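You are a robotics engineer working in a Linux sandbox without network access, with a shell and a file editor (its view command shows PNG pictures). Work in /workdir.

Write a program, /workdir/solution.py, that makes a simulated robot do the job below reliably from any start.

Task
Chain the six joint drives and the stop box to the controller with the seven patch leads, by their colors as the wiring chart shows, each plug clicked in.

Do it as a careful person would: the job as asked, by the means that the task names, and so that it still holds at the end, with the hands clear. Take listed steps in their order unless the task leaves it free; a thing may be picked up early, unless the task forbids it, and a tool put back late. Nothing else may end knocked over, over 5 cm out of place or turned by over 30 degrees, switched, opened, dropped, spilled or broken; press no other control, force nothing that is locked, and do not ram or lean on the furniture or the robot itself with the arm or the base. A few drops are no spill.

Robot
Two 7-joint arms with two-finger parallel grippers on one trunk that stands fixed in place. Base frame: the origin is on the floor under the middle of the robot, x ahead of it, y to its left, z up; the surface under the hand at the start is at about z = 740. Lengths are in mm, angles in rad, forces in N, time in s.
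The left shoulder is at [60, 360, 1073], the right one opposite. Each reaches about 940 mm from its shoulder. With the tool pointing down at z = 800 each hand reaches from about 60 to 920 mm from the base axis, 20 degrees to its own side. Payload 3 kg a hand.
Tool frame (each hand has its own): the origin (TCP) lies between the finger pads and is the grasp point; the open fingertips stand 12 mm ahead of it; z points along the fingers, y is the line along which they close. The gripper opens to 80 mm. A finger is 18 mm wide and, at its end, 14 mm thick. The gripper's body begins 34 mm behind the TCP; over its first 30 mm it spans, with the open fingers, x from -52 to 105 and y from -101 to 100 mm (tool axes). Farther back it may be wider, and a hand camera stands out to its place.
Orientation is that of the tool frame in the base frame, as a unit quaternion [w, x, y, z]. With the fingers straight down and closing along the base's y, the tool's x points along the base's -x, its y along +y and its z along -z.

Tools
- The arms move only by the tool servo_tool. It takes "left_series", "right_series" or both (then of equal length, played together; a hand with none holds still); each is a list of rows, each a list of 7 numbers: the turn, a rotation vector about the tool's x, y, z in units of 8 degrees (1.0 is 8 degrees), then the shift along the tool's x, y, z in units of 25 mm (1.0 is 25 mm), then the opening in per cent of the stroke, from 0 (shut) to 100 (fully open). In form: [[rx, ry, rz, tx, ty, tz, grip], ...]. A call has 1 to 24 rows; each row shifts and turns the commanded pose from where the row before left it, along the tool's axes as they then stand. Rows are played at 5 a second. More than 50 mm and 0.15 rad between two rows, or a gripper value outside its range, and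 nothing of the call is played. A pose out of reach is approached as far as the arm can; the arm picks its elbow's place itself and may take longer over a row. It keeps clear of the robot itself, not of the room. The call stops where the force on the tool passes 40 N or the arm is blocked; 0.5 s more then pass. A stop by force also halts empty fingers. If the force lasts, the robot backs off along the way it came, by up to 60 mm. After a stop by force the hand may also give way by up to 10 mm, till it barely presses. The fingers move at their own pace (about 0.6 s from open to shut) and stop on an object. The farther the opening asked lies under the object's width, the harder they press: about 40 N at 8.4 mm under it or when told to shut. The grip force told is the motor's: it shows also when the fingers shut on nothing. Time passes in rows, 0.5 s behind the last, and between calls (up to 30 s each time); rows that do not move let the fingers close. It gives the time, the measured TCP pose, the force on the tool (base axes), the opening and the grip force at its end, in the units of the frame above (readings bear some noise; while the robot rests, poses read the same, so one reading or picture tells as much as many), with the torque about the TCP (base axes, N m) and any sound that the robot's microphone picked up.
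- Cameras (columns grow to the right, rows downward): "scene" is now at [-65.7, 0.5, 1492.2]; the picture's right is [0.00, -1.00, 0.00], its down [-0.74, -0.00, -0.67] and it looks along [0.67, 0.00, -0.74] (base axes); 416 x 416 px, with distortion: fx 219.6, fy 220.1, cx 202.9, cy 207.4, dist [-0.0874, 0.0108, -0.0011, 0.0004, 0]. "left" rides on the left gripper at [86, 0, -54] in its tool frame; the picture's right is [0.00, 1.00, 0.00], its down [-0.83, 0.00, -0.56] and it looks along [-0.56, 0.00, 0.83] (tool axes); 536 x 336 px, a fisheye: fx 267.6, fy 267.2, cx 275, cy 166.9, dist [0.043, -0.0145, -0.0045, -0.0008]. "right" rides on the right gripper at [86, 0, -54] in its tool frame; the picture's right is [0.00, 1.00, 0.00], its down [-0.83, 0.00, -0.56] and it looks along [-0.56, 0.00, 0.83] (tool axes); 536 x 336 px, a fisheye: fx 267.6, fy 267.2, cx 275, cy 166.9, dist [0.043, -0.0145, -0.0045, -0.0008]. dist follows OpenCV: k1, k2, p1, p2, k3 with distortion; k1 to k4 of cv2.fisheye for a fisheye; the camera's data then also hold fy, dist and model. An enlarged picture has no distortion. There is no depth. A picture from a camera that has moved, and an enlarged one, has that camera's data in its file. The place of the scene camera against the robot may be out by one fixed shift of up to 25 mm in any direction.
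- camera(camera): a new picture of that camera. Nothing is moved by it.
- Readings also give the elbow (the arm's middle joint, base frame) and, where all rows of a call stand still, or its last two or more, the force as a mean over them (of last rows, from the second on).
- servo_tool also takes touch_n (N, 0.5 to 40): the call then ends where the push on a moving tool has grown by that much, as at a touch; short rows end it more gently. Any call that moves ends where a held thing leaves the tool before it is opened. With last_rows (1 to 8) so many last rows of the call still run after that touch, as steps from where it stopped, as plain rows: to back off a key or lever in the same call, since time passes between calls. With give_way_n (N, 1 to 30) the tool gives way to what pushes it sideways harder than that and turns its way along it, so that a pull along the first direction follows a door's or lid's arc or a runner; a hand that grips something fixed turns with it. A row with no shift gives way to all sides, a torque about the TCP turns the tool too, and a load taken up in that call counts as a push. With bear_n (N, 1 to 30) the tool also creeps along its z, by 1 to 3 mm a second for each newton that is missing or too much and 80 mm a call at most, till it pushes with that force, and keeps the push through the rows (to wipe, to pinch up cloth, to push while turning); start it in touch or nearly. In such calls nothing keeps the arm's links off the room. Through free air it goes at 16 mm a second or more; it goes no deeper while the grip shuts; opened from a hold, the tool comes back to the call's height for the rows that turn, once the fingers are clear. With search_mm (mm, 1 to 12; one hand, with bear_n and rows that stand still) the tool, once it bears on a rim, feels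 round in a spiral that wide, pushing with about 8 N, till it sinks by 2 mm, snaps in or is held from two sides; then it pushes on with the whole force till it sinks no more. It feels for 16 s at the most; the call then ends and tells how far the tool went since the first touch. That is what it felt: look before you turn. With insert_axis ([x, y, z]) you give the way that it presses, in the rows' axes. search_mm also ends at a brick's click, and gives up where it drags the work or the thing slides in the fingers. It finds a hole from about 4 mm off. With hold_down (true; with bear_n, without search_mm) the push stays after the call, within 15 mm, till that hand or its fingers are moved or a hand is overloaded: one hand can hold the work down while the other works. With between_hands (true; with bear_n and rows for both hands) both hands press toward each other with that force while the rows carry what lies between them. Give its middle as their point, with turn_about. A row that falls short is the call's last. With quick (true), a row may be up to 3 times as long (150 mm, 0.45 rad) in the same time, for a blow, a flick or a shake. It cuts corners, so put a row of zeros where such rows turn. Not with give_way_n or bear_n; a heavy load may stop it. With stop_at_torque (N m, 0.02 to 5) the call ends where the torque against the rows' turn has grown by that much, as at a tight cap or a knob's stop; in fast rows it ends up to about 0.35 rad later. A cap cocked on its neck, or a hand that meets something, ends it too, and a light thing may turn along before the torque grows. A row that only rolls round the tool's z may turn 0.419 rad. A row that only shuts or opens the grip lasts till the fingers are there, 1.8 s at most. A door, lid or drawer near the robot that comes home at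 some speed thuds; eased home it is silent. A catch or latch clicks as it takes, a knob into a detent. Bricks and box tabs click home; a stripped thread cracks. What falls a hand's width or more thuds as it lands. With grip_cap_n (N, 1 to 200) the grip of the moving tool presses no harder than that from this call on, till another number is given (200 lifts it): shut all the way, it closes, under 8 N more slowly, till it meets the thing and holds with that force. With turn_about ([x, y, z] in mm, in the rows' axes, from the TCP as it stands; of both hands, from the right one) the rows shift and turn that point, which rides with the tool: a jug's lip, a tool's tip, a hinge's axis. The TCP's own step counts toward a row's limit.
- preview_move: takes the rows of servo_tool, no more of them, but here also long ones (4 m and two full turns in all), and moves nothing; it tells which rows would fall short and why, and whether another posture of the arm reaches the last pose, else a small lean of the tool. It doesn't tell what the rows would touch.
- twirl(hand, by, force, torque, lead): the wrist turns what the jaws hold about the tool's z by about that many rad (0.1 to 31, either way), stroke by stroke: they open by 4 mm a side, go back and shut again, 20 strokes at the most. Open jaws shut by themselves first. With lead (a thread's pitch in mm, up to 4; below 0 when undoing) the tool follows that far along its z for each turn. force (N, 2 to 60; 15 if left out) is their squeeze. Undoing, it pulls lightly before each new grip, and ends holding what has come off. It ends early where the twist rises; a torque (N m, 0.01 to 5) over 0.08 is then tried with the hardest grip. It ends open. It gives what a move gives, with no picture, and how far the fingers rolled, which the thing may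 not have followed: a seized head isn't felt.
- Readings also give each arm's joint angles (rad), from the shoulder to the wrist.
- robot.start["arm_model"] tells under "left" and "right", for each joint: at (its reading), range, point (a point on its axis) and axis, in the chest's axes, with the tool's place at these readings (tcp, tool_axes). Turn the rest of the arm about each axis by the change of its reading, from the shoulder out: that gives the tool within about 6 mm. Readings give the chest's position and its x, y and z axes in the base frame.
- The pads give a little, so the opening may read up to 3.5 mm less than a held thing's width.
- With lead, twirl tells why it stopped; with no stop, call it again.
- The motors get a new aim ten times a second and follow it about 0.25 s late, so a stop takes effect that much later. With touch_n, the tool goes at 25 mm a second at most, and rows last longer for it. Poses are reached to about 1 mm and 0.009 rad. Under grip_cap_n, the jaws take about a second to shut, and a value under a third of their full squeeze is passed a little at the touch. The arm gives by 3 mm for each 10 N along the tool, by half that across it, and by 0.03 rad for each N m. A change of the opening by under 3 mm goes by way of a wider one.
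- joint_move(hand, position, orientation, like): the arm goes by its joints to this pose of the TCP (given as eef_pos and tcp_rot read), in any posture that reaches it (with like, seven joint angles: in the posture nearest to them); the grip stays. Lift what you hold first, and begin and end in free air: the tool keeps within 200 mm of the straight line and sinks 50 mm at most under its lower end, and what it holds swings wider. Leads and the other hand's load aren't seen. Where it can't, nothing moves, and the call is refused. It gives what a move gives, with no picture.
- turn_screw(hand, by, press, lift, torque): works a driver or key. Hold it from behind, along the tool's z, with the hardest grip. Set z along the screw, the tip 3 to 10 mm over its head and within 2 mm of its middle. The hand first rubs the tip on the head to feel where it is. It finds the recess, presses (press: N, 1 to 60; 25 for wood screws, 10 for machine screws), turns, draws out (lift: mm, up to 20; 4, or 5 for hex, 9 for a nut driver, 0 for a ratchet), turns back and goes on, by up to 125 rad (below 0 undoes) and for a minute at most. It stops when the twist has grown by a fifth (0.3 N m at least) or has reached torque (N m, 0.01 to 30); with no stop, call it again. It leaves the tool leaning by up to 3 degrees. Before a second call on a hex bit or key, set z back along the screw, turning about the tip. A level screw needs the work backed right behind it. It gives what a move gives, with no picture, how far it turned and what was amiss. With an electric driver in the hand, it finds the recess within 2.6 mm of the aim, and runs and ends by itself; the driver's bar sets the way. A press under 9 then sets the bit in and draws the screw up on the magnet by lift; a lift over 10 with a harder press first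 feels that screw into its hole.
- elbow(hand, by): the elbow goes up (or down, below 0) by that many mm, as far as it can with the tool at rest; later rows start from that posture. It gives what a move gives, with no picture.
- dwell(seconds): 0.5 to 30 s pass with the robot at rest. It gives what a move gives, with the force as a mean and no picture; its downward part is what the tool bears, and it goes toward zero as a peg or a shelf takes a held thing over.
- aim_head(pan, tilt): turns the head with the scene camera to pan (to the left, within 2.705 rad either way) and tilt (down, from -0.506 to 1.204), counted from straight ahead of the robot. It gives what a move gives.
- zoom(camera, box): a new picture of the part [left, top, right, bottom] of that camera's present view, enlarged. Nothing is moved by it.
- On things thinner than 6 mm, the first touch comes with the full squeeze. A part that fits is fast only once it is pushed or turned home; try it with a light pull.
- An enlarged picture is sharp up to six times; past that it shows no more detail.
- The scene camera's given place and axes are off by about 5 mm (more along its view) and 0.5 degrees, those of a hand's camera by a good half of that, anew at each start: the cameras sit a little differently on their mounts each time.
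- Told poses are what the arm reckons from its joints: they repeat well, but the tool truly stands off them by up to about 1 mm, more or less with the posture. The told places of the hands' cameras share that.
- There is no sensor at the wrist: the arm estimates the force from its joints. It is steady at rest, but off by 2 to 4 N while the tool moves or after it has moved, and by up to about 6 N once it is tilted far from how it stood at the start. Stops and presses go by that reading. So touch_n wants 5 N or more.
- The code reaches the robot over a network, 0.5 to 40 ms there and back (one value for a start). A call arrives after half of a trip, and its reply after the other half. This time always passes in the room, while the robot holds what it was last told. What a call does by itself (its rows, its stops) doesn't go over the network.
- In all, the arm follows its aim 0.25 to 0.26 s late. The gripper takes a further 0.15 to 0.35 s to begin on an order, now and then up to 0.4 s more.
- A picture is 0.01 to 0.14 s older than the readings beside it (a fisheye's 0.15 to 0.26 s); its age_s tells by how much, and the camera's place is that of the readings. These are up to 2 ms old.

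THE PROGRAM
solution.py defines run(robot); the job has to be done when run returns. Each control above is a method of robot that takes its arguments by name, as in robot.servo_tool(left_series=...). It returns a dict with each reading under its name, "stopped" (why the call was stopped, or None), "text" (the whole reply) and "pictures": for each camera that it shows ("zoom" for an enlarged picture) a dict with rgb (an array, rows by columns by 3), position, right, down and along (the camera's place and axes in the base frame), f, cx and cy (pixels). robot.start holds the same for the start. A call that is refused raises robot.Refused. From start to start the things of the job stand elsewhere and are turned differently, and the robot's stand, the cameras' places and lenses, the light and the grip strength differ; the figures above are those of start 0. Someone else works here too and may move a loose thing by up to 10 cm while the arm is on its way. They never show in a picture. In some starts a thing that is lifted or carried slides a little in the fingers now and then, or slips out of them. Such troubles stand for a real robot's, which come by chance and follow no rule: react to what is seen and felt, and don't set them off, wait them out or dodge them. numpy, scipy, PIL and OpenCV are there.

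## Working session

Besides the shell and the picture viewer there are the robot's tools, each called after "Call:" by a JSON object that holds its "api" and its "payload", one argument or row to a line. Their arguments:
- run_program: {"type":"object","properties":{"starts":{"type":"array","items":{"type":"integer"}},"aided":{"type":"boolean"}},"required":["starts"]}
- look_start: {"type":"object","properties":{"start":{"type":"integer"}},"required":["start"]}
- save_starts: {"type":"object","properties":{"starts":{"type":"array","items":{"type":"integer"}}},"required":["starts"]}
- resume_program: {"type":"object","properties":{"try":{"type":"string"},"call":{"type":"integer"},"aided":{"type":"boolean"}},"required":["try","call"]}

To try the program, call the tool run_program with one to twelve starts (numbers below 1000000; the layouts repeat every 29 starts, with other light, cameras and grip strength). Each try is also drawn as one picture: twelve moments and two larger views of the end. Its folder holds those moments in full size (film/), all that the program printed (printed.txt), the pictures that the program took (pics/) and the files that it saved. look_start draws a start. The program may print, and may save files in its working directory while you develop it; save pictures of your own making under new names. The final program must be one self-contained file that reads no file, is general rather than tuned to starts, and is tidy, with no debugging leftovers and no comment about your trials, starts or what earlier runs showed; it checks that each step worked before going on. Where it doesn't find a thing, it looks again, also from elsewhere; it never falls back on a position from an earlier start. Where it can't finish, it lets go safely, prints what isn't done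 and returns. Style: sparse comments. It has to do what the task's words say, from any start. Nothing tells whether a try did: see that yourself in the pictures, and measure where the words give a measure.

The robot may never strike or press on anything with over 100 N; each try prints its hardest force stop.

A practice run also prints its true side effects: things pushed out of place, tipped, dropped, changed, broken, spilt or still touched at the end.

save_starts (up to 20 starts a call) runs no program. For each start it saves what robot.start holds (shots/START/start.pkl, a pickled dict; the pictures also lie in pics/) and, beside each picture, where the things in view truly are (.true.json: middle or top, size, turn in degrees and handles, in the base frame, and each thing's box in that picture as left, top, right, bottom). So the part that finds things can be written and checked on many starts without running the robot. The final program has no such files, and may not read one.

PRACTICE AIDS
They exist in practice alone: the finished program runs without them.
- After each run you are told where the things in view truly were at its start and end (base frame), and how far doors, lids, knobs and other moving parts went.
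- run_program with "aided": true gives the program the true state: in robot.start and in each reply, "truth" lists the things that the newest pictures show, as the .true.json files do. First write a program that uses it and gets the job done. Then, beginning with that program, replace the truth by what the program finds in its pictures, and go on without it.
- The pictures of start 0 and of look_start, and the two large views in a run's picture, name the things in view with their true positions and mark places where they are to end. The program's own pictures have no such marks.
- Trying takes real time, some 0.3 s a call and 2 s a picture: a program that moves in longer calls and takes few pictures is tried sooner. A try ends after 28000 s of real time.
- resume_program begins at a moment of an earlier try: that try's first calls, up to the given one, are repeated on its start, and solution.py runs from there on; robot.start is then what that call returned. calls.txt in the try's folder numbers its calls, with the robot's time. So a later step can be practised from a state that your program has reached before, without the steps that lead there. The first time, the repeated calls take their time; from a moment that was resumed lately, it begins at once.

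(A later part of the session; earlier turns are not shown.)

View /tmp/a.png

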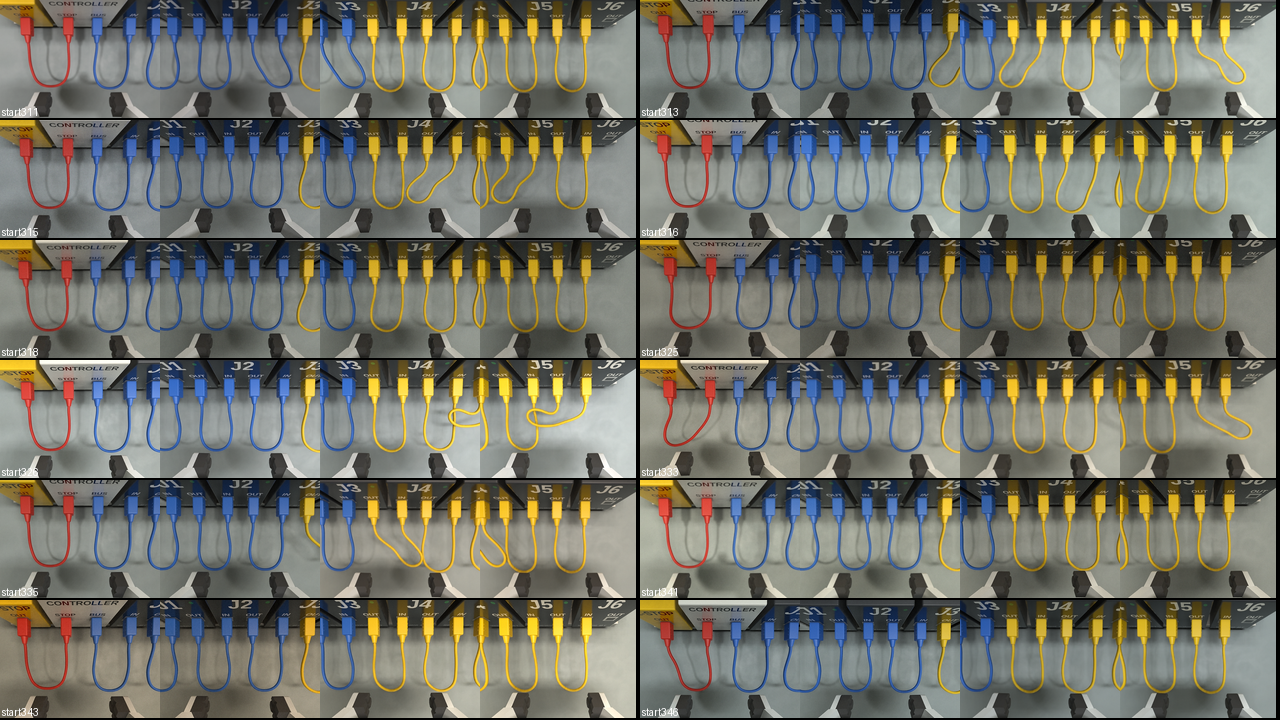

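```bash
cd /workdir; cat dev/p1_geom.py dev/p2_cal.py dev/p3_rail.py; python3 -m pyflakes --version; grep -hE "TROUBLE" runs/01[4578]_*/log.txt runs/022_*/log.txt | sed -E 's/.*TROUBLE //; s/(left|right|red|blue|yellow) //' | cut -c1-60 | sort | uniq -c | sort -rn
```

```text
from collections import namedtuple
from contextlib import suppress
from functools import cached_property, partial
from itertools import product

import cv2
import numpy as np
from scipy import ndimage
from scipy.optimize import least_squares
from scipy.spatial.transform import Rotation

UP = np.array([0.0, 0.0, 1.0])
DEG = np.pi / 180


# ---------------------------------------------------------------- geometry

def unit(v):
    v = np.asarray(v, float)
    return v / (np.linalg.norm(v, axis=-1, keepdims=True) + 1e-12)


def turn(rotvec):
    return cv2.Rodrigues(np.asarray(rotvec, float))[0]


def rotvec(matrix):
    return Rotation.from_matrix(matrix).as_rotvec()


def wrap(angle):
    return (angle + np.pi) % (2 * np.pi) - np.pi


def attitude(yaw, dip=0.0, roll=0.0):
    """Axes of a thing that heads along yaw, its nose down by dip."""
    return turn([0, 0, yaw]) @ turn([0, dip, 0]) @ turn([roll, 0, 0])


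def hand_axes(yaw, lean):
    """Tool axes with the camera in front and the fingers leaning ahead."""
    return attitude(yaw, -lean) @ np.diag([1.0, -1.0, -1.0])


class Frame:
    def __init__(self, p, R):
        self.p, self.R = np.array(p, float), np.array(R, float)

    def out(self, points):
        return np.asarray(points, float) @ self.R.T + self.p

    def into(self, points):
        return (np.asarray(points, float) - self.p) @ self.R

    def __mul__(self, other):
        return Frame(self.out(other.p), self.R @ other.R)

    def inverse(self):
        return Frame(-self.R.T @ self.p, self.R.T)

    def nudged(self, step):
        return self * Frame(step[:3], turn(step[3:6]))

    @property
    def yaw(self):
        return np.arctan2(self.R[1, 0], self.R[0, 0])


class View:
    """A picture with its lens and the camera's pose."""

    def __init__(self, picture, pose=None):
        self.rgb = np.asarray(picture['rgb'], np.float32)
        axes = np.array([picture['right'], picture['down'], picture['along']], float).T
        self.pose = pose or Frame(picture['position'], turn(rotvec(axes)))
        self.f = np.array([picture['f'], picture.get('fy', picture['f'])], float)
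        self.c = np.array([picture['cx'], picture['cy']], float)
        self.dist = picture['dist'] if picture.get('model') == 'fisheye' else None
        self.light = np.log(cv2.GaussianBlur(self.rgb.mean(2), (0, 0), 0.8) + 25)

    @cached_property
    def colours(self):
        return {name: np.asarray(m, np.float32) for name, m in colour_maps(self.rgb).items()}

    def project(self, points, pose=None):
        q = (pose or self.pose).into(points)
        if self.dist is None:
            return q[..., :2] / np.maximum(q[..., 2:], 1.0) * self.f + self.c
        r = np.linalg.norm(q[..., :2], axis=-1, keepdims=True) + 1e-9
        t = np.minimum(np.arctan2(r, q[..., 2:]), 1.3)
        bent = t * np.polyval([*self.dist[3::-1], 1.0], t * t)
        return q[..., :2] / r * bent * self.f + self.c

    def inside(self, uv, margin=2):
        h, w = self.light.shape
        return ((uv[..., 0] > margin) & (uv[..., 0] < w - 1 - margin)
                & (uv[..., 1] > margin) & (uv[..., 1] < h - 1 - margin))


def sample(image, uv):
    uv = np.asarray(uv, np.float32)
    flat = uv.reshape(-1, 2)
    pad = np.zeros((-len(flat) % 512 or 512 * (len(flat) == 0), 2), np.float32)
    values = cv2.remap(image, np.vstack([flat, pad]).reshape(-1, 512, 2), None,
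                       cv2.INTER_LINEAR, borderMode=cv2.BORDER_REPLICATE)
    return values.reshape(-1, *image.shape[2:])[:len(flat)].reshape(uv.shape[:-1] + image.shape[2:])


def find_edges(image, uv, normals, reach, sign):
    """Nearest strong step of the given sign (0: either) along each normal: (point, strength)."""
    steps = np.arange(-reach - 2, reach + 2.01, 0.5)
    along = normals[:, ::-1] * [1, -1]
    line = uv[:, None] + steps[None, :, None] * normals[:, None]
    profile = sum(sample(image, line + k * along[:, None]) for k in (-1.5, 0, 1.5)) / 3
    slope = 2 * ndimage.gaussian_filter1d(profile, 1.6, axis=1, order=1, mode='nearest')
    sign = np.broadcast_to(sign, len(uv))[:, None]
    slope = np.where(sign == 0, np.abs(slope), slope * sign)
    best = 3 + np.argmax((slope * (1 - 0.5 * (steps / (reach + 2)) ** 2))[:, 3:-3], axis=1)
    row = np.arange(len(uv))
    best += (slope[row, best + 1] > slope[row, best]) * 1 - (slope[row, best - 1] > slope[row, best])
    a, b, c = slope[row, best - 1], slope[row, best], slope[row, best + 1]
    peak = (b >= a) & (b >= c) & (b > 0)
    shift = steps[best] + 0.25 * np.where(peak, (a - c) / (a - 2 * b + c - 1e-9), 0)
    return uv + shift[:, None] * normals, np.where(peak, b, 0.0)


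def edge_points(start, end, outward, count):
    """Points along a straight edge, its direction and the way across it."""
    t = (np.arange(count)[:, None] + 0.5) / count
    start, end = np.array(start, float), np.array(end, float)
    return np.stack(np.broadcast_arrays(start + t * (end - start), unit(end - start), outward), 1)


def image_normals(project, edges):
    uv = project(edges[:, 0])
    normal = unit(project(edges[:, 0] + 0.1 * edges[:, 1]) - uv)[:, ::-1] * [1, -1]
    across = project(edges[:, 0] + 0.1 * edges[:, 2]) - uv
    return uv, normal * np.sign(np.sum(normal * across, 1, keepdims=True))


def soften(errors, scale):
    """Residuals whose squares grow only slowly past scale."""
    return np.sign(errors) * scale * np.sqrt(np.log1p((errors / scale) ** 2))


def solve(residuals, start, size):
    return least_squares(residuals, start, x_scale=size, method='trf', max_nfev=12, ftol=1e-4, xtol=1e-5).x


# ---------------------------------------------------------------- hand camera on its mount

def pad_edges(width):
    edges = []
    for s in (1, -1):
        y = s * width / 2
        edges += [edge_points([8.3, y + s * 9.43, -3.5], [8.3, y + s * 9.43, 7], [0, s, 0], 14),
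                  edge_points([6.8, y + s * 8.04, -5], [-7, y + s * 8.04, -5], [0, s, 0], 14),
                  edge_points([-8.5, y + s * 2.5, -5], [-8.5, y + s * 7.5, -5], [-1, 0, 0], 10),
                  edge_points([8.3, y + s * 2.5, 10.55], [8.3, y + s * 8, 10.55], [0, 0, 1], 10)]
    return np.vstack(edges)


def fit_mount(views, widths, told):
    """The camera's true pose in the tool frame, from the dark finger pads; None if they don't fit."""
    models = [pad_edges(w) for w in widths]

    def contrast(shift):
        pose, total = told.nudged([*shift, 0, 0, 0]), 0.0
        for view, edges in zip(views, models):
            uv, n = image_normals(lambda p: view.project(p, pose), edges[::2])
            total += np.minimum(sample(view.light, uv + 4 * n) - sample(view.light, uv - 4 * n), 0.5).sum()
        return total

    x = np.zeros(6)
    x[:3] = max(((i, j, k) for i in range(-7, 8) for j in range(-7, 8) for k in range(-12, 13, 4)), key=contrast)
    for reach in (10, 5, 2.5):
        seen = []
        for view, edges in zip(views, models):
            uv, n = image_normals(lambda p: view.project(p, told.nudged(x)), edges)
            q, strength = find_edges(view.light, uv, n, reach, 1)
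            ok = (strength > 0.03) & view.inside(q)
            seen.append((view, edges[ok, 0], q[ok], n[ok]))

        def errors(x):
            return np.concatenate([np.sum((v.project(p, told.nudged(x)) - q) * n, 1) for v, p, q, n in seen])

        x = solve(lambda x: np.r_[soften(errors(x), reach / 4), x[:3] / 12, x[3:] / 0.015], x, [1] * 3 + [0.01] * 3)
    good = np.sum(np.abs(errors(x)) < 0.8) / sum(map(len, models))
    return told.nudged(x) if good > 0.6 else None


# ---------------------------------------------------------------- colours

def colour_maps(rgb):
    """Per lead colour, how strongly each pixel shows it; and brightness against the table's."""
    rgb = cv2.GaussianBlur(rgb, (0, 0), 0.7)
    few = rgb[::4, ::4].reshape(-1, 3)
    plain = few[(np.ptp(few, axis=1) < 0.33 * few.max(1)) & (few.min(1) > 30) & (few.max(1) < 250)]
    if len(plain) < 50:
        plain = np.full((1, 3), 128, np.float32)
    rgb = rgb / np.median(plain / plain.mean(1, keepdims=True), axis=0)
    level = float(np.percentile(plain.mean(1), 65))
    r, g, b = np.moveaxis(rgb, 2, 0)
    tints = {'red': r - np.maximum(g, b) - np.maximum(g - b, 0),
             'blue': b - r - 0.5 * np.maximum(g - b, 0),
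             'yellow': 1.2 * (np.minimum(r, g) - b - 0.7 * np.maximum(0.7 * r - g, 0))}
    maps = {'bright': rgb.mean(2) / level}
    for name, tint in tints.items():
        maps[name] = tint / (rgb.max(2) + 0.15 * level)
        maps[name + ' edges'] = tint / (cv2.GaussianBlur(rgb.max(2), (0, 0), 6) + 0.15 * level)
    return maps


# ---------------------------------------------------------------- the rail
# Its frame: origin in the stop box's socket, x into the modules, y to the left, z up.

TABLE_Z = 740.0
SOCKET_HEIGHT = 52.0
SOCKET_Y = -np.cumsum([0, 67, 46, 53] + [40, 46] * 5 + [40]).astype(float)
SOCKET_NAMES = ['E-STOP OUT', 'STOP', 'BUS'] + [f'J{i} {end}' for i in range(1, 7) for end in ('IN', 'OUT')]
CHART = ['red'] + ['blue'] * 3 + ['yellow'] * 3    # lead k joins sockets 2k and 2k + 1


def patch(xs, ys, zs):
    return np.stack(np.meshgrid(xs, ys, zs), -1).reshape(-1, 3).astype(float)


def locate_rail(views):
    """Rough rail frame from wide pictures: a yellow box, a white one and six dark ones in a row."""
    drives = np.linspace(-153, -649, 9)
    table = -SOCKET_HEIGHT
    groups = [('yellow', np.vstack([patch([0], [-24, 24], [-30, 20]), patch([6], [-24, 0, 24], [46])]), 1.5),
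              ('white', patch([6, 60], [-46, -90, -134], [56]), 1.0),
              ('dark', patch([0], drives, [-34, -18]), 1.5),
              ('dark', patch([4], drives, [56]), 1.0),
              ('dark', patch([0], [-153, -649], [-25, 25]), 0.7),
              ('pale', patch([0], [-48, -132], [-25, 18]), 0.7),
              ('pale', patch([-14], drives, [table]), 1.5),
              ('pale', patch([20, 50], [-672], [56]), 0.5)]
    layers = []
    for view in views:
        m = view.colours
        plain = 1 - np.clip(m['yellow'] * 4 - 0.5, 0, 1)
        maps = {'yellow': 1 - plain, 'white': np.clip((m['bright'] - 0.85) * 5, 0, 1) * plain,
                'dark': np.clip((0.68 - m['bright']) * 6, 0, 1), 'pale': np.clip((m['bright'] - 0.5) * 6, 0, 1) * plain}
        layers.append({k: cv2.GaussianBlur(v.astype(np.float32), (0, 0), 1.5) for k, v in maps.items()})

    def scores(xy, yaw):
        total = np.zeros(len(xy))
        origins = np.c_[xy, np.full(len(xy), TABLE_Z + SOCKET_HEIGHT)]
        for kind, points, weight in groups:
            world = origins[:, None] + points @ attitude(yaw).T
            value, seen = 0.0, 0.0
            for view, layer in zip(views, layers):
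                uv = view.project(world)
                ok = view.inside(uv) / (1 + np.sum(((uv - view.c) / 150) ** 4, -1))
                value, seen = value + ok * sample(layer[kind], uv), seen + ok
            total += weight * ((value + 0.003) / (seen + 0.01)).mean(1)
        return total / sum(g[2] for g in groups)

    best = np.array([790.0, 280.0, 0.0])
    for spans, steps in (((150, 336, 24 * DEG), (12, 14, 3 * DEG)), ((18, 20, 4 * DEG), (3, 4, 0.5 * DEG)),
                         ((4, 4, 0.6 * DEG), (1, 1, 0.15 * DEG))):
        xs, ys, yaws = (c + np.arange(-s, s + d / 2, d) for c, s, d in zip(best, spans, steps))
        xy = patch(xs, ys, [0])[:, :2]
        table_of_scores = np.array([scores(xy, yaw) for yaw in yaws])
        i, j = np.unravel_index(table_of_scores.argmax(), table_of_scores.shape)
        best = np.array([*xy[j], yaws[i]])
    return Frame([*best[:2], TABLE_Z + SOCKET_HEIGHT], attitude(best[2])), table_of_scores.max()


def socket_edges(index):
    """Edges of a socket's hole and of its frame, with the sign of each step in brightness."""
    edges, signs = [], []
    middle = np.array([0, SOCKET_Y[index], 0])
    for w, h, sign in [(6.45, 4.45, 1), (9.55, 8.05, -1)]:
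        for s in (1, -1):
            edges += [edge_points(middle + [0, s * w, 1 - h], middle + [0, s * w, h - 1], [0, s, 0], 6),
                      edge_points(middle + [0, 1 - w, s * h], middle + [0, w - 1, s * h], [0, 0, s], 6)]
            signs += [sign if index > 2 or sign > 0 else -sign] * 12
    keep = 48 if index > 2 else 24
    return np.vstack(edges)[:keep], np.array(signs)[:keep]


def fit_sockets(views, rail, indices, play, yaw_play):
    """The rail's frame refined on empty sockets; with how many sockets were matched."""
    parts = [socket_edges(i) for i in indices]
    edges, signs = np.vstack([p[0] for p in parts]), np.concatenate([p[1] for p in parts])
    owner = np.concatenate([np.full(len(p[1]), i) for i, p in zip(indices, parts)])
    x = np.zeros(4)

    def placed(x):
        return rail.nudged([*x[:3], 0, 0, x[3]])

    pivot = np.array([0, np.mean(SOCKET_Y[indices]), 0])
    rail, edges = rail.nudged([*pivot, 0, 0, 0]), edges - np.array([pivot, 0 * UP, 0 * UP])
    sights = [image_normals(lambda p: v.project(rail.out(p)), edges) for v in views]
    used = [v.inside(uv, 8) for v, (uv, _) in zip(views, sights)]
    if sum(u.sum() for u in used) < 24:
        return rail.nudged([*-pivot, 0, 0, 0]), 0
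    span = np.arange(-play, play + 0.1, 0.75)
    shifts = patch(span, span, [0])
    best = -np.inf
    for yaw in np.linspace(-yaw_play, yaw_play, 1 + 2 * int(yaw_play / 0.012)):
        total = 0
        for view, (_, n), use in zip(views, sights, used):
            uv = view.project(rail.out(edges[use, 0] @ attitude(yaw).T + shifts[:, None]))
            step = (sample(view.light, uv + 2 * n[use]) - sample(view.light, uv - 2 * n[use])) * signs[use]
            total = total + np.clip(step, -0.25, 0.25).sum(1)
        if total.max() > best:
            best, x = total.max(), np.array([*shifts[total.argmax()], yaw])
    for reach in (4, 2.5, 1.5):
        seen = []
        for view, use in zip(views, used):
            uv, n = image_normals(lambda p: view.project(placed(x).out(p)), edges)
            q, strength = find_edges(view.light, uv, n, reach, signs)
            ok = (strength > 0.012) & view.inside(q) & use
            seen.append((view, edges[ok, 0], q[ok], n[ok], owner[ok]))

        def errors(x):
            return np.concatenate([np.sum((v.project(placed(x).out(p)) - q) * n, 1) for v, p, q, n, _ in seen])

        x = solve(lambda x: np.r_[soften(errors(x), reach / 3), x[:2] / play, x[2] / 0.15, x[3] / (yaw_play + 1e-4)],
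                  x, [1, 1, 1, 0.01])
    hits = np.concatenate([s[4] for s in seen])[np.abs(errors(x)) < 0.9]
    matched = sum(np.sum(hits == i) > 0.6 * np.sum(owner == i) for i in indices)
    return placed(x).nudged([*-pivot, 0, 0, 0]), matched
     19 the plug sits badly in the fingers
     17 the hand did not arrive (out of reach)
     12 the fingers met something on their way down
      9 the lead is no longer where it was
      9 the free plug for J5 IN was not found
      9 the fingers have no room at the plug
      4 no loose lead was found
      3 the plug did not click into J1 OUT
      3 the held plug was not seen well
      2 the hand did not arrive (stopped in row 8 (right hand): the 
      2 the hand did not arrive (stopped in row 7 (right hand): the 
      2 the hand did not arrive (stopped in row 5 (right hand): the 
      1 the hand did not arrive (stopped in row 9 (left hand): the h
      1 the hand did not arrive (stopped in row 8 (left hand): the h
      1 the hand did not arrive (stopped in row 7 (left hand): the h
      1 the hand did not arrive (stopped in row 6 (right hand): the 
python3.13: No module named pyflakes
```

```bash
cd /workdir; ls; wc -l dev/p*.py; cat dev/build.py; cat dev/p1_geom.py dev/p2_cal.py
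```

```text
dev
pics
runs
shots
solution.py
start0
  147 dev/p1_geom.py
   42 dev/p2_cal.py
  138 dev/p3_rail.py
  194 dev/p4_plugs.py
  102 dev/p5_leads.py
  183 dev/p6_arm.py
  579 dev/p7_job.py
 1385 total
import sys,glob,re
mode=sys.argv[1] if len(sys.argv)>1 else 'dev'
s=''.join(open(f).read() for f in sorted(glob.glob('/workdir/dev/p[0-9]_*.py')))
if mode=='final':
    s=''.join(l for l in s.splitlines(True) if not l.rstrip().endswith('#DEV'))
else:
    s+=open('/workdir/dev/devtools.py').read()
    for extra in sys.argv[2:]: s+='\n\n'+open(extra).read()
open('/workdir/solution.py','w').write(s)
compile(s,'solution.py','exec'); print(len(s.splitlines()),'lines')
from collections import namedtuple
from contextlib import suppress
from functools import cached_property, partial
from itertools import product

import cv2
import numpy as np
from scipy import ndimage
from scipy.optimize import least_squares
from scipy.spatial.transform import Rotation

UP = np.array([0.0, 0.0, 1.0])
DEG = np.pi / 180


# ---------------------------------------------------------------- geometry

def unit(v):
    v = np.asarray(v, float)
    return v / (np.linalg.norm(v, axis=-1, keepdims=True) + 1e-12)


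def turn(rotvec):
    return cv2.Rodrigues(np.asarray(rotvec, float))[0]


def rotvec(matrix):
    return Rotation.from_matrix(matrix).as_rotvec()


def wrap(angle):
    return (angle + np.pi) % (2 * np.pi) - np.pi


def attitude(yaw, dip=0.0, roll=0.0):
    """Axes of a thing that heads along yaw, its nose down by dip."""
    return turn([0, 0, yaw]) @ turn([0, dip, 0]) @ turn([roll, 0, 0])


def hand_axes(yaw, lean):
    """Tool axes with the camera in front and the fingers leaning ahead."""
    return attitude(yaw, -lean) @ np.diag([1.0, -1.0, -1.0])


class Frame:
    def __init__(self, p, R):
        self.p, self.R = np.array(p, float), np.array(R, float)

    def out(self, points):
        return np.asarray(points, float) @ self.R.T + self.p

    def into(self, points):
        return (np.asarray(points, float) - self.p) @ self.R

    def __mul__(self, other):
        return Frame(self.out(other.p), self.R @ other.R)

    def inverse(self):
        return Frame(-self.R.T @ self.p, self.R.T)

    def nudged(self, step):
        return self * Frame(step[:3], turn(step[3:6]))

    @property
    def yaw(self):
        return np.arctan2(self.R[1, 0], self.R[0, 0])


class View:
    """A picture with its lens and the camera's pose."""

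    def __init__(self, picture, pose=None):
        self.rgb = np.asarray(picture['rgb'], np.float32)
        axes = np.array([picture['right'], picture['down'], picture['along']], float).T
        self.pose = pose or Frame(picture['position'], turn(rotvec(axes)))
        self.f = np.array([picture['f'], picture.get('fy', picture['f'])], float)
        self.c = np.array([picture['cx'], picture['cy']], float)
        self.dist = picture['dist'] if picture.get('model') == 'fisheye' else None
        self.light = np.log(cv2.GaussianBlur(self.rgb.mean(2), (0, 0), 0.8) + 25)

    @cached_property
    def colours(self):
        return {name: np.asarray(m, np.float32) for name, m in colour_maps(self.rgb).items()}

    def project(self, points, pose=None):
        q = (pose or self.pose).into(points)
        if self.dist is None:
            return q[..., :2] / np.maximum(q[..., 2:], 1.0) * self.f + self.c
        r = np.linalg.norm(q[..., :2], axis=-1, keepdims=True) + 1e-9
        t = np.minimum(np.arctan2(r, q[..., 2:]), 1.3)
        bent = t * np.polyval([*self.dist[3::-1], 1.0], t * t)
        return q[..., :2] / r * bent * self.f + self.c

    def inside(self, uv, margin=2):
        h, w = self.light.shape
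        return ((uv[..., 0] > margin) & (uv[..., 0] < w - 1 - margin)
                & (uv[..., 1] > margin) & (uv[..., 1] < h - 1 - margin))


def sample(image, uv):
    uv = np.asarray(uv, np.float32)
    flat = uv.reshape(-1, 2)
    pad = np.zeros((-len(flat) % 512 or 512 * (len(flat) == 0), 2), np.float32)
    values = cv2.remap(image, np.vstack([flat, pad]).reshape(-1, 512, 2), None,
                       cv2.INTER_LINEAR, borderMode=cv2.BORDER_REPLICATE)
    return values.reshape(-1, *image.shape[2:])[:len(flat)].reshape(uv.shape[:-1] + image.shape[2:])


def find_edges(image, uv, normals, reach, sign):
    """Nearest strong step of the given sign (0: either) along each normal: (point, strength)."""
    steps = np.arange(-reach - 2, reach + 2.01, 0.5)
    along = normals[:, ::-1] * [1, -1]
    line = uv[:, None] + steps[None, :, None] * normals[:, None]
    profile = sum(sample(image, line + k * along[:, None]) for k in (-1.5, 0, 1.5)) / 3
    slope = 2 * ndimage.gaussian_filter1d(profile, 1.6, axis=1, order=1, mode='nearest')
    sign = np.broadcast_to(sign, len(uv))[:, None]
    slope = np.where(sign == 0, np.abs(slope), slope * sign)
    best = 3 + np.argmax((slope * (1 - 0.5 * (steps / (reach + 2)) ** 2))[:, 3:-3], axis=1)
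    row = np.arange(len(uv))
    best += (slope[row, best + 1] > slope[row, best]) * 1 - (slope[row, best - 1] > slope[row, best])
    a, b, c = slope[row, best - 1], slope[row, best], slope[row, best + 1]
    peak = (b >= a) & (b >= c) & (b > 0)
    shift = steps[best] + 0.25 * np.where(peak, (a - c) / (a - 2 * b + c - 1e-9), 0)
    return uv + shift[:, None] * normals, np.where(peak, b, 0.0)


def edge_points(start, end, outward, count):
    """Points along a straight edge, its direction and the way across it."""
    t = (np.arange(count)[:, None] + 0.5) / count
    start, end = np.array(start, float), np.array(end, float)
    return np.stack(np.broadcast_arrays(start + t * (end - start), unit(end - start), outward), 1)


def image_normals(project, edges):
    uv = project(edges[:, 0])
    normal = unit(project(edges[:, 0] + 0.1 * edges[:, 1]) - uv)[:, ::-1] * [1, -1]
    across = project(edges[:, 0] + 0.1 * edges[:, 2]) - uv
    return uv, normal * np.sign(np.sum(normal * across, 1, keepdims=True))


def soften(errors, scale):
    """Residuals whose squares grow only slowly past scale."""
    return np.sign(errors) * scale * np.sqrt(np.log1p((errors / scale) ** 2))


def solve(residuals, start, size):
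    return least_squares(residuals, start, x_scale=size, method='trf', max_nfev=12, ftol=1e-4, xtol=1e-5).x


# ---------------------------------------------------------------- hand camera on its mount

def pad_edges(width):
    edges = []
    for s in (1, -1):
        y = s * width / 2
        edges += [edge_points([8.3, y + s * 9.43, -3.5], [8.3, y + s * 9.43, 7], [0, s, 0], 14),
                  edge_points([6.8, y + s * 8.04, -5], [-7, y + s * 8.04, -5], [0, s, 0], 14),
                  edge_points([-8.5, y + s * 2.5, -5], [-8.5, y + s * 7.5, -5], [-1, 0, 0], 10),
                  edge_points([8.3, y + s * 2.5, 10.55], [8.3, y + s * 8, 10.55], [0, 0, 1], 10)]
    return np.vstack(edges)


def fit_mount(views, widths, told):
    """The camera's true pose in the tool frame, from the dark finger pads; None if they don't fit."""
    models = [pad_edges(w) for w in widths]

    def contrast(shift):
        pose, total = told.nudged([*shift, 0, 0, 0]), 0.0
        for view, edges in zip(views, models):
            uv, n = image_normals(lambda p: view.project(p, pose), edges[::2])
            total += np.minimum(sample(view.light, uv + 4 * n) - sample(view.light, uv - 4 * n), 0.5).sum()
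        return total

    x = np.zeros(6)
    x[:3] = max(((i, j, k) for i in range(-7, 8) for j in range(-7, 8) for k in range(-12, 13, 4)), key=contrast)
    for reach in (10, 5, 2.5):
        seen = []
        for view, edges in zip(views, models):
            uv, n = image_normals(lambda p: view.project(p, told.nudged(x)), edges)
            q, strength = find_edges(view.light, uv, n, reach, 1)
            ok = (strength > 0.03) & view.inside(q)
            seen.append((view, edges[ok, 0], q[ok], n[ok]))

        def errors(x):
            return np.concatenate([np.sum((v.project(p, told.nudged(x)) - q) * n, 1) for v, p, q, n in seen])

        x = solve(lambda x: np.r_[soften(errors(x), reach / 4), x[:3] / 12, x[3:] / 0.015], x, [1] * 3 + [0.01] * 3)
    good = np.sum(np.abs(errors(x)) < 0.8) / sum(map(len, models))
    return told.nudged(x) if good > 0.6 else None
```

```bash
cd /workdir; cat dev/p3_rail.py dev/p4_plugs.py
```

```text
# ---------------------------------------------------------------- colours

def colour_maps(rgb):
    """Per lead colour, how strongly each pixel shows it; and brightness against the table's."""
    rgb = cv2.GaussianBlur(rgb, (0, 0), 0.7)
    few = rgb[::4, ::4].reshape(-1, 3)
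    plain = few[(np.ptp(few, axis=1) < 0.33 * few.max(1)) & (few.min(1) > 30) & (few.max(1) < 250)]
    if len(plain) < 50:
        plain = np.full((1, 3), 128, np.float32)
    rgb = rgb / np.median(plain / plain.mean(1, keepdims=True), axis=0)
    level = float(np.percentile(plain.mean(1), 65))
    r, g, b = np.moveaxis(rgb, 2, 0)
    tints = {'red': r - np.maximum(g, b) - np.maximum(g - b, 0),
             'blue': b - r - 0.5 * np.maximum(g - b, 0),
             'yellow': 1.2 * (np.minimum(r, g) - b - 0.7 * np.maximum(0.7 * r - g, 0))}
    maps = {'bright': rgb.mean(2) / level}
    for name, tint in tints.items():
        maps[name] = tint / (rgb.max(2) + 0.15 * level)
        maps[name + ' edges'] = tint / (cv2.GaussianBlur(rgb.max(2), (0, 0), 6) + 0.15 * level)
    return maps


# ---------------------------------------------------------------- the rail
# Its frame: origin in the stop box's socket, x into the modules, y to the left, z up.

TABLE_Z = 740.0
SOCKET_HEIGHT = 52.0
SOCKET_Y = -np.cumsum([0, 67, 46, 53] + [40, 46] * 5 + [40]).astype(float)
SOCKET_NAMES = ['E-STOP OUT', 'STOP', 'BUS'] + [f'J{i} {end}' for i in range(1, 7) for end in ('IN', 'OUT')]
CHART = ['red'] + ['blue'] * 3 + ['yellow'] * 3    # lead k joins sockets 2k and 2k + 1


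def patch(xs, ys, zs):
    return np.stack(np.meshgrid(xs, ys, zs), -1).reshape(-1, 3).astype(float)


def locate_rail(views):
    """Rough rail frame from wide pictures: a yellow box, a white one and six dark ones in a row."""
    drives = np.linspace(-153, -649, 9)
    table = -SOCKET_HEIGHT
    groups = [('yellow', np.vstack([patch([0], [-24, 24], [-30, 20]), patch([6], [-24, 0, 24], [46])]), 1.5),
              ('white', patch([6, 60], [-46, -90, -134], [56]), 1.0),
              ('dark', patch([0], drives, [-34, -18]), 1.5),
              ('dark', patch([4], drives, [56]), 1.0),
              ('dark', patch([0], [-153, -649], [-25, 25]), 0.7),
              ('pale', patch([0], [-48, -132], [-25, 18]), 0.7),
              ('pale', patch([-14], drives, [table]), 1.5),
              ('pale', patch([20, 50], [-672], [56]), 0.5)]
    layers = []
    for view in views:
        m = view.colours
        plain = 1 - np.clip(m['yellow'] * 4 - 0.5, 0, 1)
        maps = {'yellow': 1 - plain, 'white': np.clip((m['bright'] - 0.85) * 5, 0, 1) * plain,
                'dark': np.clip((0.68 - m['bright']) * 6, 0, 1), 'pale': np.clip((m['bright'] - 0.5) * 6, 0, 1) * plain}
        layers.append({k: cv2.GaussianBlur(v.astype(np.float32), (0, 0), 1.5) for k, v in maps.items()})

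    def scores(xy, yaw):
        total = np.zeros(len(xy))
        origins = np.c_[xy, np.full(len(xy), TABLE_Z + SOCKET_HEIGHT)]
        for kind, points, weight in groups:
            world = origins[:, None] + points @ attitude(yaw).T
            value, seen = 0.0, 0.0
            for view, layer in zip(views, layers):
                uv = view.project(world)
                ok = view.inside(uv) / (1 + np.sum(((uv - view.c) / 150) ** 4, -1))
                value, seen = value + ok * sample(layer[kind], uv), seen + ok
            total += weight * ((value + 0.003) / (seen + 0.01)).mean(1)
        return total / sum(g[2] for g in groups)

    best = np.array([790.0, 280.0, 0.0])
    for spans, steps in (((150, 336, 24 * DEG), (12, 14, 3 * DEG)), ((18, 20, 4 * DEG), (3, 4, 0.5 * DEG)),
                         ((4, 4, 0.6 * DEG), (1, 1, 0.15 * DEG))):
        xs, ys, yaws = (c + np.arange(-s, s + d / 2, d) for c, s, d in zip(best, spans, steps))
        xy = patch(xs, ys, [0])[:, :2]
        table_of_scores = np.array([scores(xy, yaw) for yaw in yaws])
        i, j = np.unravel_index(table_of_scores.argmax(), table_of_scores.shape)
        best = np.array([*xy[j], yaws[i]])
    return Frame([*best[:2], TABLE_Z + SOCKET_HEIGHT], attitude(best[2])), table_of_scores.max()


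def socket_edges(index):
    """Edges of a socket's hole and of its frame, with the sign of each step in brightness."""
    edges, signs = [], []
    middle = np.array([0, SOCKET_Y[index], 0])
    for w, h, sign in [(6.45, 4.45, 1), (9.55, 8.05, -1)]:
        for s in (1, -1):
            edges += [edge_points(middle + [0, s * w, 1 - h], middle + [0, s * w, h - 1], [0, s, 0], 6),
                      edge_points(middle + [0, 1 - w, s * h], middle + [0, w - 1, s * h], [0, 0, s], 6)]
            signs += [sign if index > 2 or sign > 0 else -sign] * 12
    keep = 48 if index > 2 else 24
    return np.vstack(edges)[:keep], np.array(signs)[:keep]


def fit_sockets(views, rail, indices, play, yaw_play):
    """The rail's frame refined on empty sockets; with how many sockets were matched."""
    parts = [socket_edges(i) for i in indices]
    edges, signs = np.vstack([p[0] for p in parts]), np.concatenate([p[1] for p in parts])
    owner = np.concatenate([np.full(len(p[1]), i) for i, p in zip(indices, parts)])
    x = np.zeros(4)

    def placed(x):
        return rail.nudged([*x[:3], 0, 0, x[3]])

    pivot = np.array([0, np.mean(SOCKET_Y[indices]), 0])
    rail, edges = rail.nudged([*pivot, 0, 0, 0]), edges - np.array([pivot, 0 * UP, 0 * UP])
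    sights = [image_normals(lambda p: v.project(rail.out(p)), edges) for v in views]
    used = [v.inside(uv, 8) for v, (uv, _) in zip(views, sights)]
    if sum(u.sum() for u in used) < 24:
        return rail.nudged([*-pivot, 0, 0, 0]), 0
    span = np.arange(-play, play + 0.1, 0.75)
    shifts = patch(span, span, [0])
    best = -np.inf
    for yaw in np.linspace(-yaw_play, yaw_play, 1 + 2 * int(yaw_play / 0.012)):
        total = 0
        for view, (_, n), use in zip(views, sights, used):
            uv = view.project(rail.out(edges[use, 0] @ attitude(yaw).T + shifts[:, None]))
            step = (sample(view.light, uv + 2 * n[use]) - sample(view.light, uv - 2 * n[use])) * signs[use]
            total = total + np.clip(step, -0.25, 0.25).sum(1)
        if total.max() > best:
            best, x = total.max(), np.array([*shifts[total.argmax()], yaw])
    for reach in (4, 2.5, 1.5):
        seen = []
        for view, use in zip(views, used):
            uv, n = image_normals(lambda p: view.project(placed(x).out(p)), edges)
            q, strength = find_edges(view.light, uv, n, reach, signs)
            ok = (strength > 0.012) & view.inside(q) & use
            seen.append((view, edges[ok, 0], q[ok], n[ok], owner[ok]))

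        def errors(x):
            return np.concatenate([np.sum((v.project(placed(x).out(p)) - q) * n, 1) for v, p, q, n, _ in seen])

        x = solve(lambda x: np.r_[soften(errors(x), reach / 3), x[:2] / play, x[2] / 0.15, x[3] / (yaw_play + 1e-4)],
                  x, [1, 1, 1, 0.01])
    hits = np.concatenate([s[4] for s in seen])[np.abs(errors(x)) < 0.9]
    matched = sum(np.sum(hits == i) > 0.6 * np.sum(owner == i) for i in indices)
    return placed(x).nudged([*-pivot, 0, 0, 0]), matched


# ---------------------------------------------------------------- solids
# A box is (frame, low corner, high corner).

def hidden(eye, points, boxes):
    """Which points the boxes hide from the eye."""
    result = np.zeros(points.shape[:-1], bool)
    for frame, low, high in boxes:
        start = frame.into(eye)
        way = frame.into(points) - start + 1e-9
        a, b = (np.array(low) - start) / way, (np.array(high) - start) / way
        enter, leave = np.minimum(a, b).max(-1), np.maximum(a, b).min(-1)
        result |= (enter < leave) & (enter < 1) & (leave > 0)
    return result


def clearance(points, boxes):
    """The least distance from the points to the boxes; below 0 inside."""
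    least = np.inf
    for frame, low, high in boxes:
        local = frame.into(points)
        gap = np.maximum(np.array(low) - local, local - np.array(high))
        least = min(least, (np.linalg.norm(np.maximum(gap, 0), axis=-1) + np.minimum(gap.max(-1), 0)).min())
    return least


def module_boxes(rail):
    return [(rail, [0, -660, -40], [72, -140, 56]), (rail, [6, -660, 0], [72, -140, 62.5]),
            (rail, [0, -141, -40], [72, -39, 56]), (rail, [0, -40, -40], [72, 31, 47]),
            (rail, [14, -18, 0], [56, 18, 70]), (rail, [12, -670, -60], [72, 40, 0])]


def finger_boxes(tcp, width):
    boxes = [(tcp, [-25, -102, -70], [22, 102, -33])]
    for s in (1, -1):
        for (x, near, far, z0, z1) in ((9, -0.3, 14.5, -6, 12.3), (10.5, 4, 20, -22, -6), (11, 4, 27, -34, -18)):
            ys = sorted([s * (width / 2 + near), s * (width / 2 + far)])
            boxes.append((tcp, [-x, ys[0], z0], [x, ys[1], z1]))
    return boxes


# ---------------------------------------------------------------- plugs
# A plug's frame: origin in the middle of its coloured body, x toward the tip, y across its wider side.

TIP, BOOT_END, PLUG_WIDTH = 26.0, -26.0, 16.0
CABLE_LENGTH, CABLE_RADIUS = 212.0, 2.4


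def plug_solids():
    ball = unit(patch([0, 1, 2], [0, 1, 2], [0, 1, 2])[1:])
    body = np.vstack([s * ([11.7, 5.86, 4.94] + 2.1 * ball) for s in patch([-1, 1], [-1, 1], [-1, 1])]) - [0.8, 0, 0]
    angles = np.arange(16) * np.pi / 8
    ring = np.c_[0 * angles, np.cos(angles), np.sin(angles)]
    boot = np.vstack([ring * 5.47 + [-14.6, 0, 0], ring * 3.14 + [BOOT_END, 0, 0]])
    metal = np.vstack([patch([13, 24], [-5.9, 5.9], [-4.9, 4.9]), patch([TIP], [-5, 5], [-3, 3])])
    return body, boot, metal


SOLIDS = plug_solids()


def outline(view, plug, solid, count):
    """Points of a convex solid that lie on its outline, their outward normals, and a test for 'within'."""
    uv = view.project(plug.out(solid)).astype(np.float32)
    loop = cv2.convexHull(uv, returnPoints=False).ravel()
    loop = np.r_[loop, loop[0]]
    steps = np.diff(uv[loop], axis=0)
    normals = unit(steps)[:, ::-1] * [1, -1]
    normals *= np.sign(np.sum((uv[loop[:-1]] - uv.mean(0)) * normals))
    length = np.r_[0, np.cumsum(np.linalg.norm(steps, axis=1))]
    at = (np.arange(count) + 0.5) / count * length[-1]
    points = np.stack([np.interp(at, length, c) for c in solid[loop].T], 1)

    def depth_within(q):
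        return -np.sum((q[:, None] - uv[loop[:-1]]) * normals, 2).max(1)

    return points, normals[np.searchsorted(length, at) - 1], depth_within


def colour_outline(view, plug, boxes):
    """Where a plug's colour should end in a picture: points of the plug and the ways out of the colour."""
    (body, body_n, in_body), (boot, boot_n, in_boot), (metal, metal_n, in_metal) = (
        outline(view, plug, solid, count) for solid, count in zip(SOLIDS, (110, 50, 60)))
    eye = plug.into(view.pose.p)
    px = view.f[0] / np.linalg.norm(eye)
    body_uv, boot_uv, metal_uv = (view.project(plug.out(p)) for p in (body, boot, metal))
    from_ahead = eye[0] > 13
    keep = np.r_[(in_boot(body_uv) < -0.4 * px) & ~(from_ahead & (in_metal(body_uv) > -0.3 * px)),
                 (in_body(boot_uv) < -0.6 * px) & (boot[:, 0] > BOOT_END + 0.5),
                 from_ahead & (in_body(metal_uv) > 0.4 * px)]
    points, normals = np.vstack([body, boot, metal])[keep], np.vstack([body_n, boot_n, -metal_n])[keep]
    seen = view.inside(view.project(plug.out(points)), 4) & ~hidden(view.pose.p, plug.out(points), boxes)
    return points[seen], normals[seen], px


def fit_plug(view, colour, guess, spread, boxes, reach=4.0):
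    """A plug's pose from its outline, near the guess by spread; with the share of the outline that fits."""
    x, spread = np.zeros(6), np.array(spread, float)
    for reach in (reach, reach, 2.5, 1.5, 0.8, 0.5):
        points, n, px = colour_outline(view, guess.nudged(x), boxes)
        if len(points) < 30:
            return guess, 0.0
        image = view.colours[colour if reach > 1 else colour + ' edges']
        q, strength = find_edges(image, view.project(guess.nudged(x).out(points)), n, max(reach * px, 1.5), -1)
        ok = strength > 0.018
        scale = max(reach * px / 3, 0.7)

        def errors(x):
            return np.sum((view.project(guess.nudged(x).out(points[ok])) - q[ok]) * n[ok], 1)

        x = solve(lambda x: np.r_[soften(errors(x), scale) / (2.5 * scale), x / spread], x, [1] * 3 + [0.03] * 3)
    return guess.nudged(x), np.sum(np.abs(errors(x)) < max(0.45 * px, 1.0)) / len(points)


class Top:
    """What one picture shows of the table, seen from above in the rail's frame."""
    CELL = 1.5

    def __init__(self, view, rail, boxes, low, high, height=7.0):
        self.rail, self.low, self.z = rail, np.array(low, float), height - SOCKET_HEIGHT
        xs, ys = (np.arange(a, b, self.CELL) for a, b in zip(low, high))
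        self.grid = np.stack(np.meshgrid(xs, ys), -1)
        world = rail.out(np.dstack([self.grid, np.full(self.grid.shape[:2], self.z)]))
        uv = view.project(world)
        self.eye = rail.into(view.pose.p)
        blind = hidden(view.pose.p, world[::2, ::2], boxes).repeat(2, 0).repeat(2, 1)[:len(ys), :len(xs)]
        self.seen = view.inside(uv) & ~blind
        self.maps = {c: (np.clip((sample(view.colours[c], uv) - 0.16) / 0.2, 0, 1) * self.seen).astype(np.float32)
                     for c in set(CHART)}
        self.maps['any'] = np.max(list(self.maps.values()), axis=0)
        self.maps['seen'] = self.seen.astype(np.float32)

    def at(self, name, xy):
        return sample(self.maps[name], (np.asarray(xy) - self.low) / self.CELL)

    def slant(self, xy):
        return (xy - self.eye[:2]) / (self.eye[2] - self.z)

    def plugs(self, colour):
        """(score, middle, heading) of what looks like a plug, best first."""
        thick = cv2.distanceTransform((self.maps[colour] > 0.5).astype(np.uint8), cv2.DIST_L2, 5) * self.CELL
        body = cv2.GaussianBlur(thick, (0, 0), 4 / self.CELL)
        peaks = (body == ndimage.maximum_filter(body, 9)) & (thick > 4.4) & (thick < 17)
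        yaws = np.arange(-np.pi, np.pi, 4 * DEG)
        axes = np.array([attitude(yaw)[:2, :2].T for yaw in yaws])
        shifts = patch(np.arange(-6, 6.1, 1.5), np.arange(-6, 6.1, 1.5), [0])[:, :2]
        # Each part: points, the way out of the plug there, how far its height shifts them, weight.
        parts = [(patch([-11, -5, 0, 5, 11], [-6, 0, 6], [0]), (0, 0), 0, 1.0),
                 (patch([-17, -21, -25, -29], [0], [0]), (0, 0), 0, 0.5),
                 (patch([15.5, 18, 23], [-4, 4], [0]), (1, 0), 6, -0.6)]
        for s in (1, -1):
            parts += [(patch([-11, -5, 0, 5, 11], [10.5 * s], [0]), (0, s), 7, -0.3),
                      (patch([-17, -22], [7.5 * s], [0]), (-1, 0), 7, -0.2)]
        found = []
        for middle in self.grid[peaks][np.argsort(-body[peaks])[:24]]:
            score = 0.0
            for points, way, height, weight in parts:
                way = np.array(way) @ axes
                bulge = way * height * np.abs(way @ self.slant(middle))[:, None]
                xy = middle + shifts[:, None, None] + (points[:, :2] @ axes + bulge[:, None])
                score = score + weight * self.at(colour, xy).mean(-1)
            near = np.exp((score - score.max()) / 0.02)
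            i, j = np.unravel_index(score.argmax(), score.shape)
            near *= np.abs(wrap(yaws - yaws[j])) < 0.5
            near /= near.sum()
            found.append((score.max() / 1.5, middle + near.sum(1) @ shifts, yaws[j] + near.sum(0) @ wrap(yaws - yaws[j])))
        kept = []
        for score, middle, heading in sorted(found, key=lambda f: -f[0]):
            xy = middle + (parts[0][0] @ attitude(heading).T)[:, :2]
            filled = self.at('any', xy).sum() > 0.82 * self.at('seen', xy).sum()
            if score > 0.55 and filled and all(np.linalg.norm(middle - other[1]) > 13 for other in kept):
                kept.append((score, middle, heading))
        return kept

    def trace(self, colour, middle, heading):
        """The cable that leaves a plug, as points 4 mm apart."""
        name = colour + ' ridge'
        if name not in self.maps:
            self.maps[name] = cv2.GaussianBlur(self.maps[colour] + 0.25 * ~self.seen, (0, 0), 1.2).astype(np.float32)
        paths = (middle + BOOT_END * attitude(heading)[:2, 0])[None, None]
        ways, scores = np.array([heading + np.pi]), np.zeros(1)
        bends = np.array([-0.42, -0.26, -0.12, 0, 0.12, 0.26, 0.42])
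        for _ in range(int(CABLE_LENGTH / 4)):
            new_ways = (ways[:, None] + bends).ravel()
            parent = np.repeat(np.arange(len(ways)), len(bends))
            ends = paths[parent, -1] + 4 * np.c_[np.cos(new_ways), np.sin(new_ways)]
            new_scores = (scores[:, None] - 1.2 * bends ** 2).ravel() + self.at(name, ends)
            order = np.argsort(-new_scores)
            keys = np.round(np.c_[ends / 1.5, new_ways / 0.15][order]) @ [1e6, 1e3, 1]
            best = order[np.sort(np.unique(keys, return_index=True)[1])[:120]]
            paths = np.concatenate([paths[parent[best]], ends[best, None]], 1)
            ways, scores = new_ways[best], new_scores[best]
        return paths[0]
```

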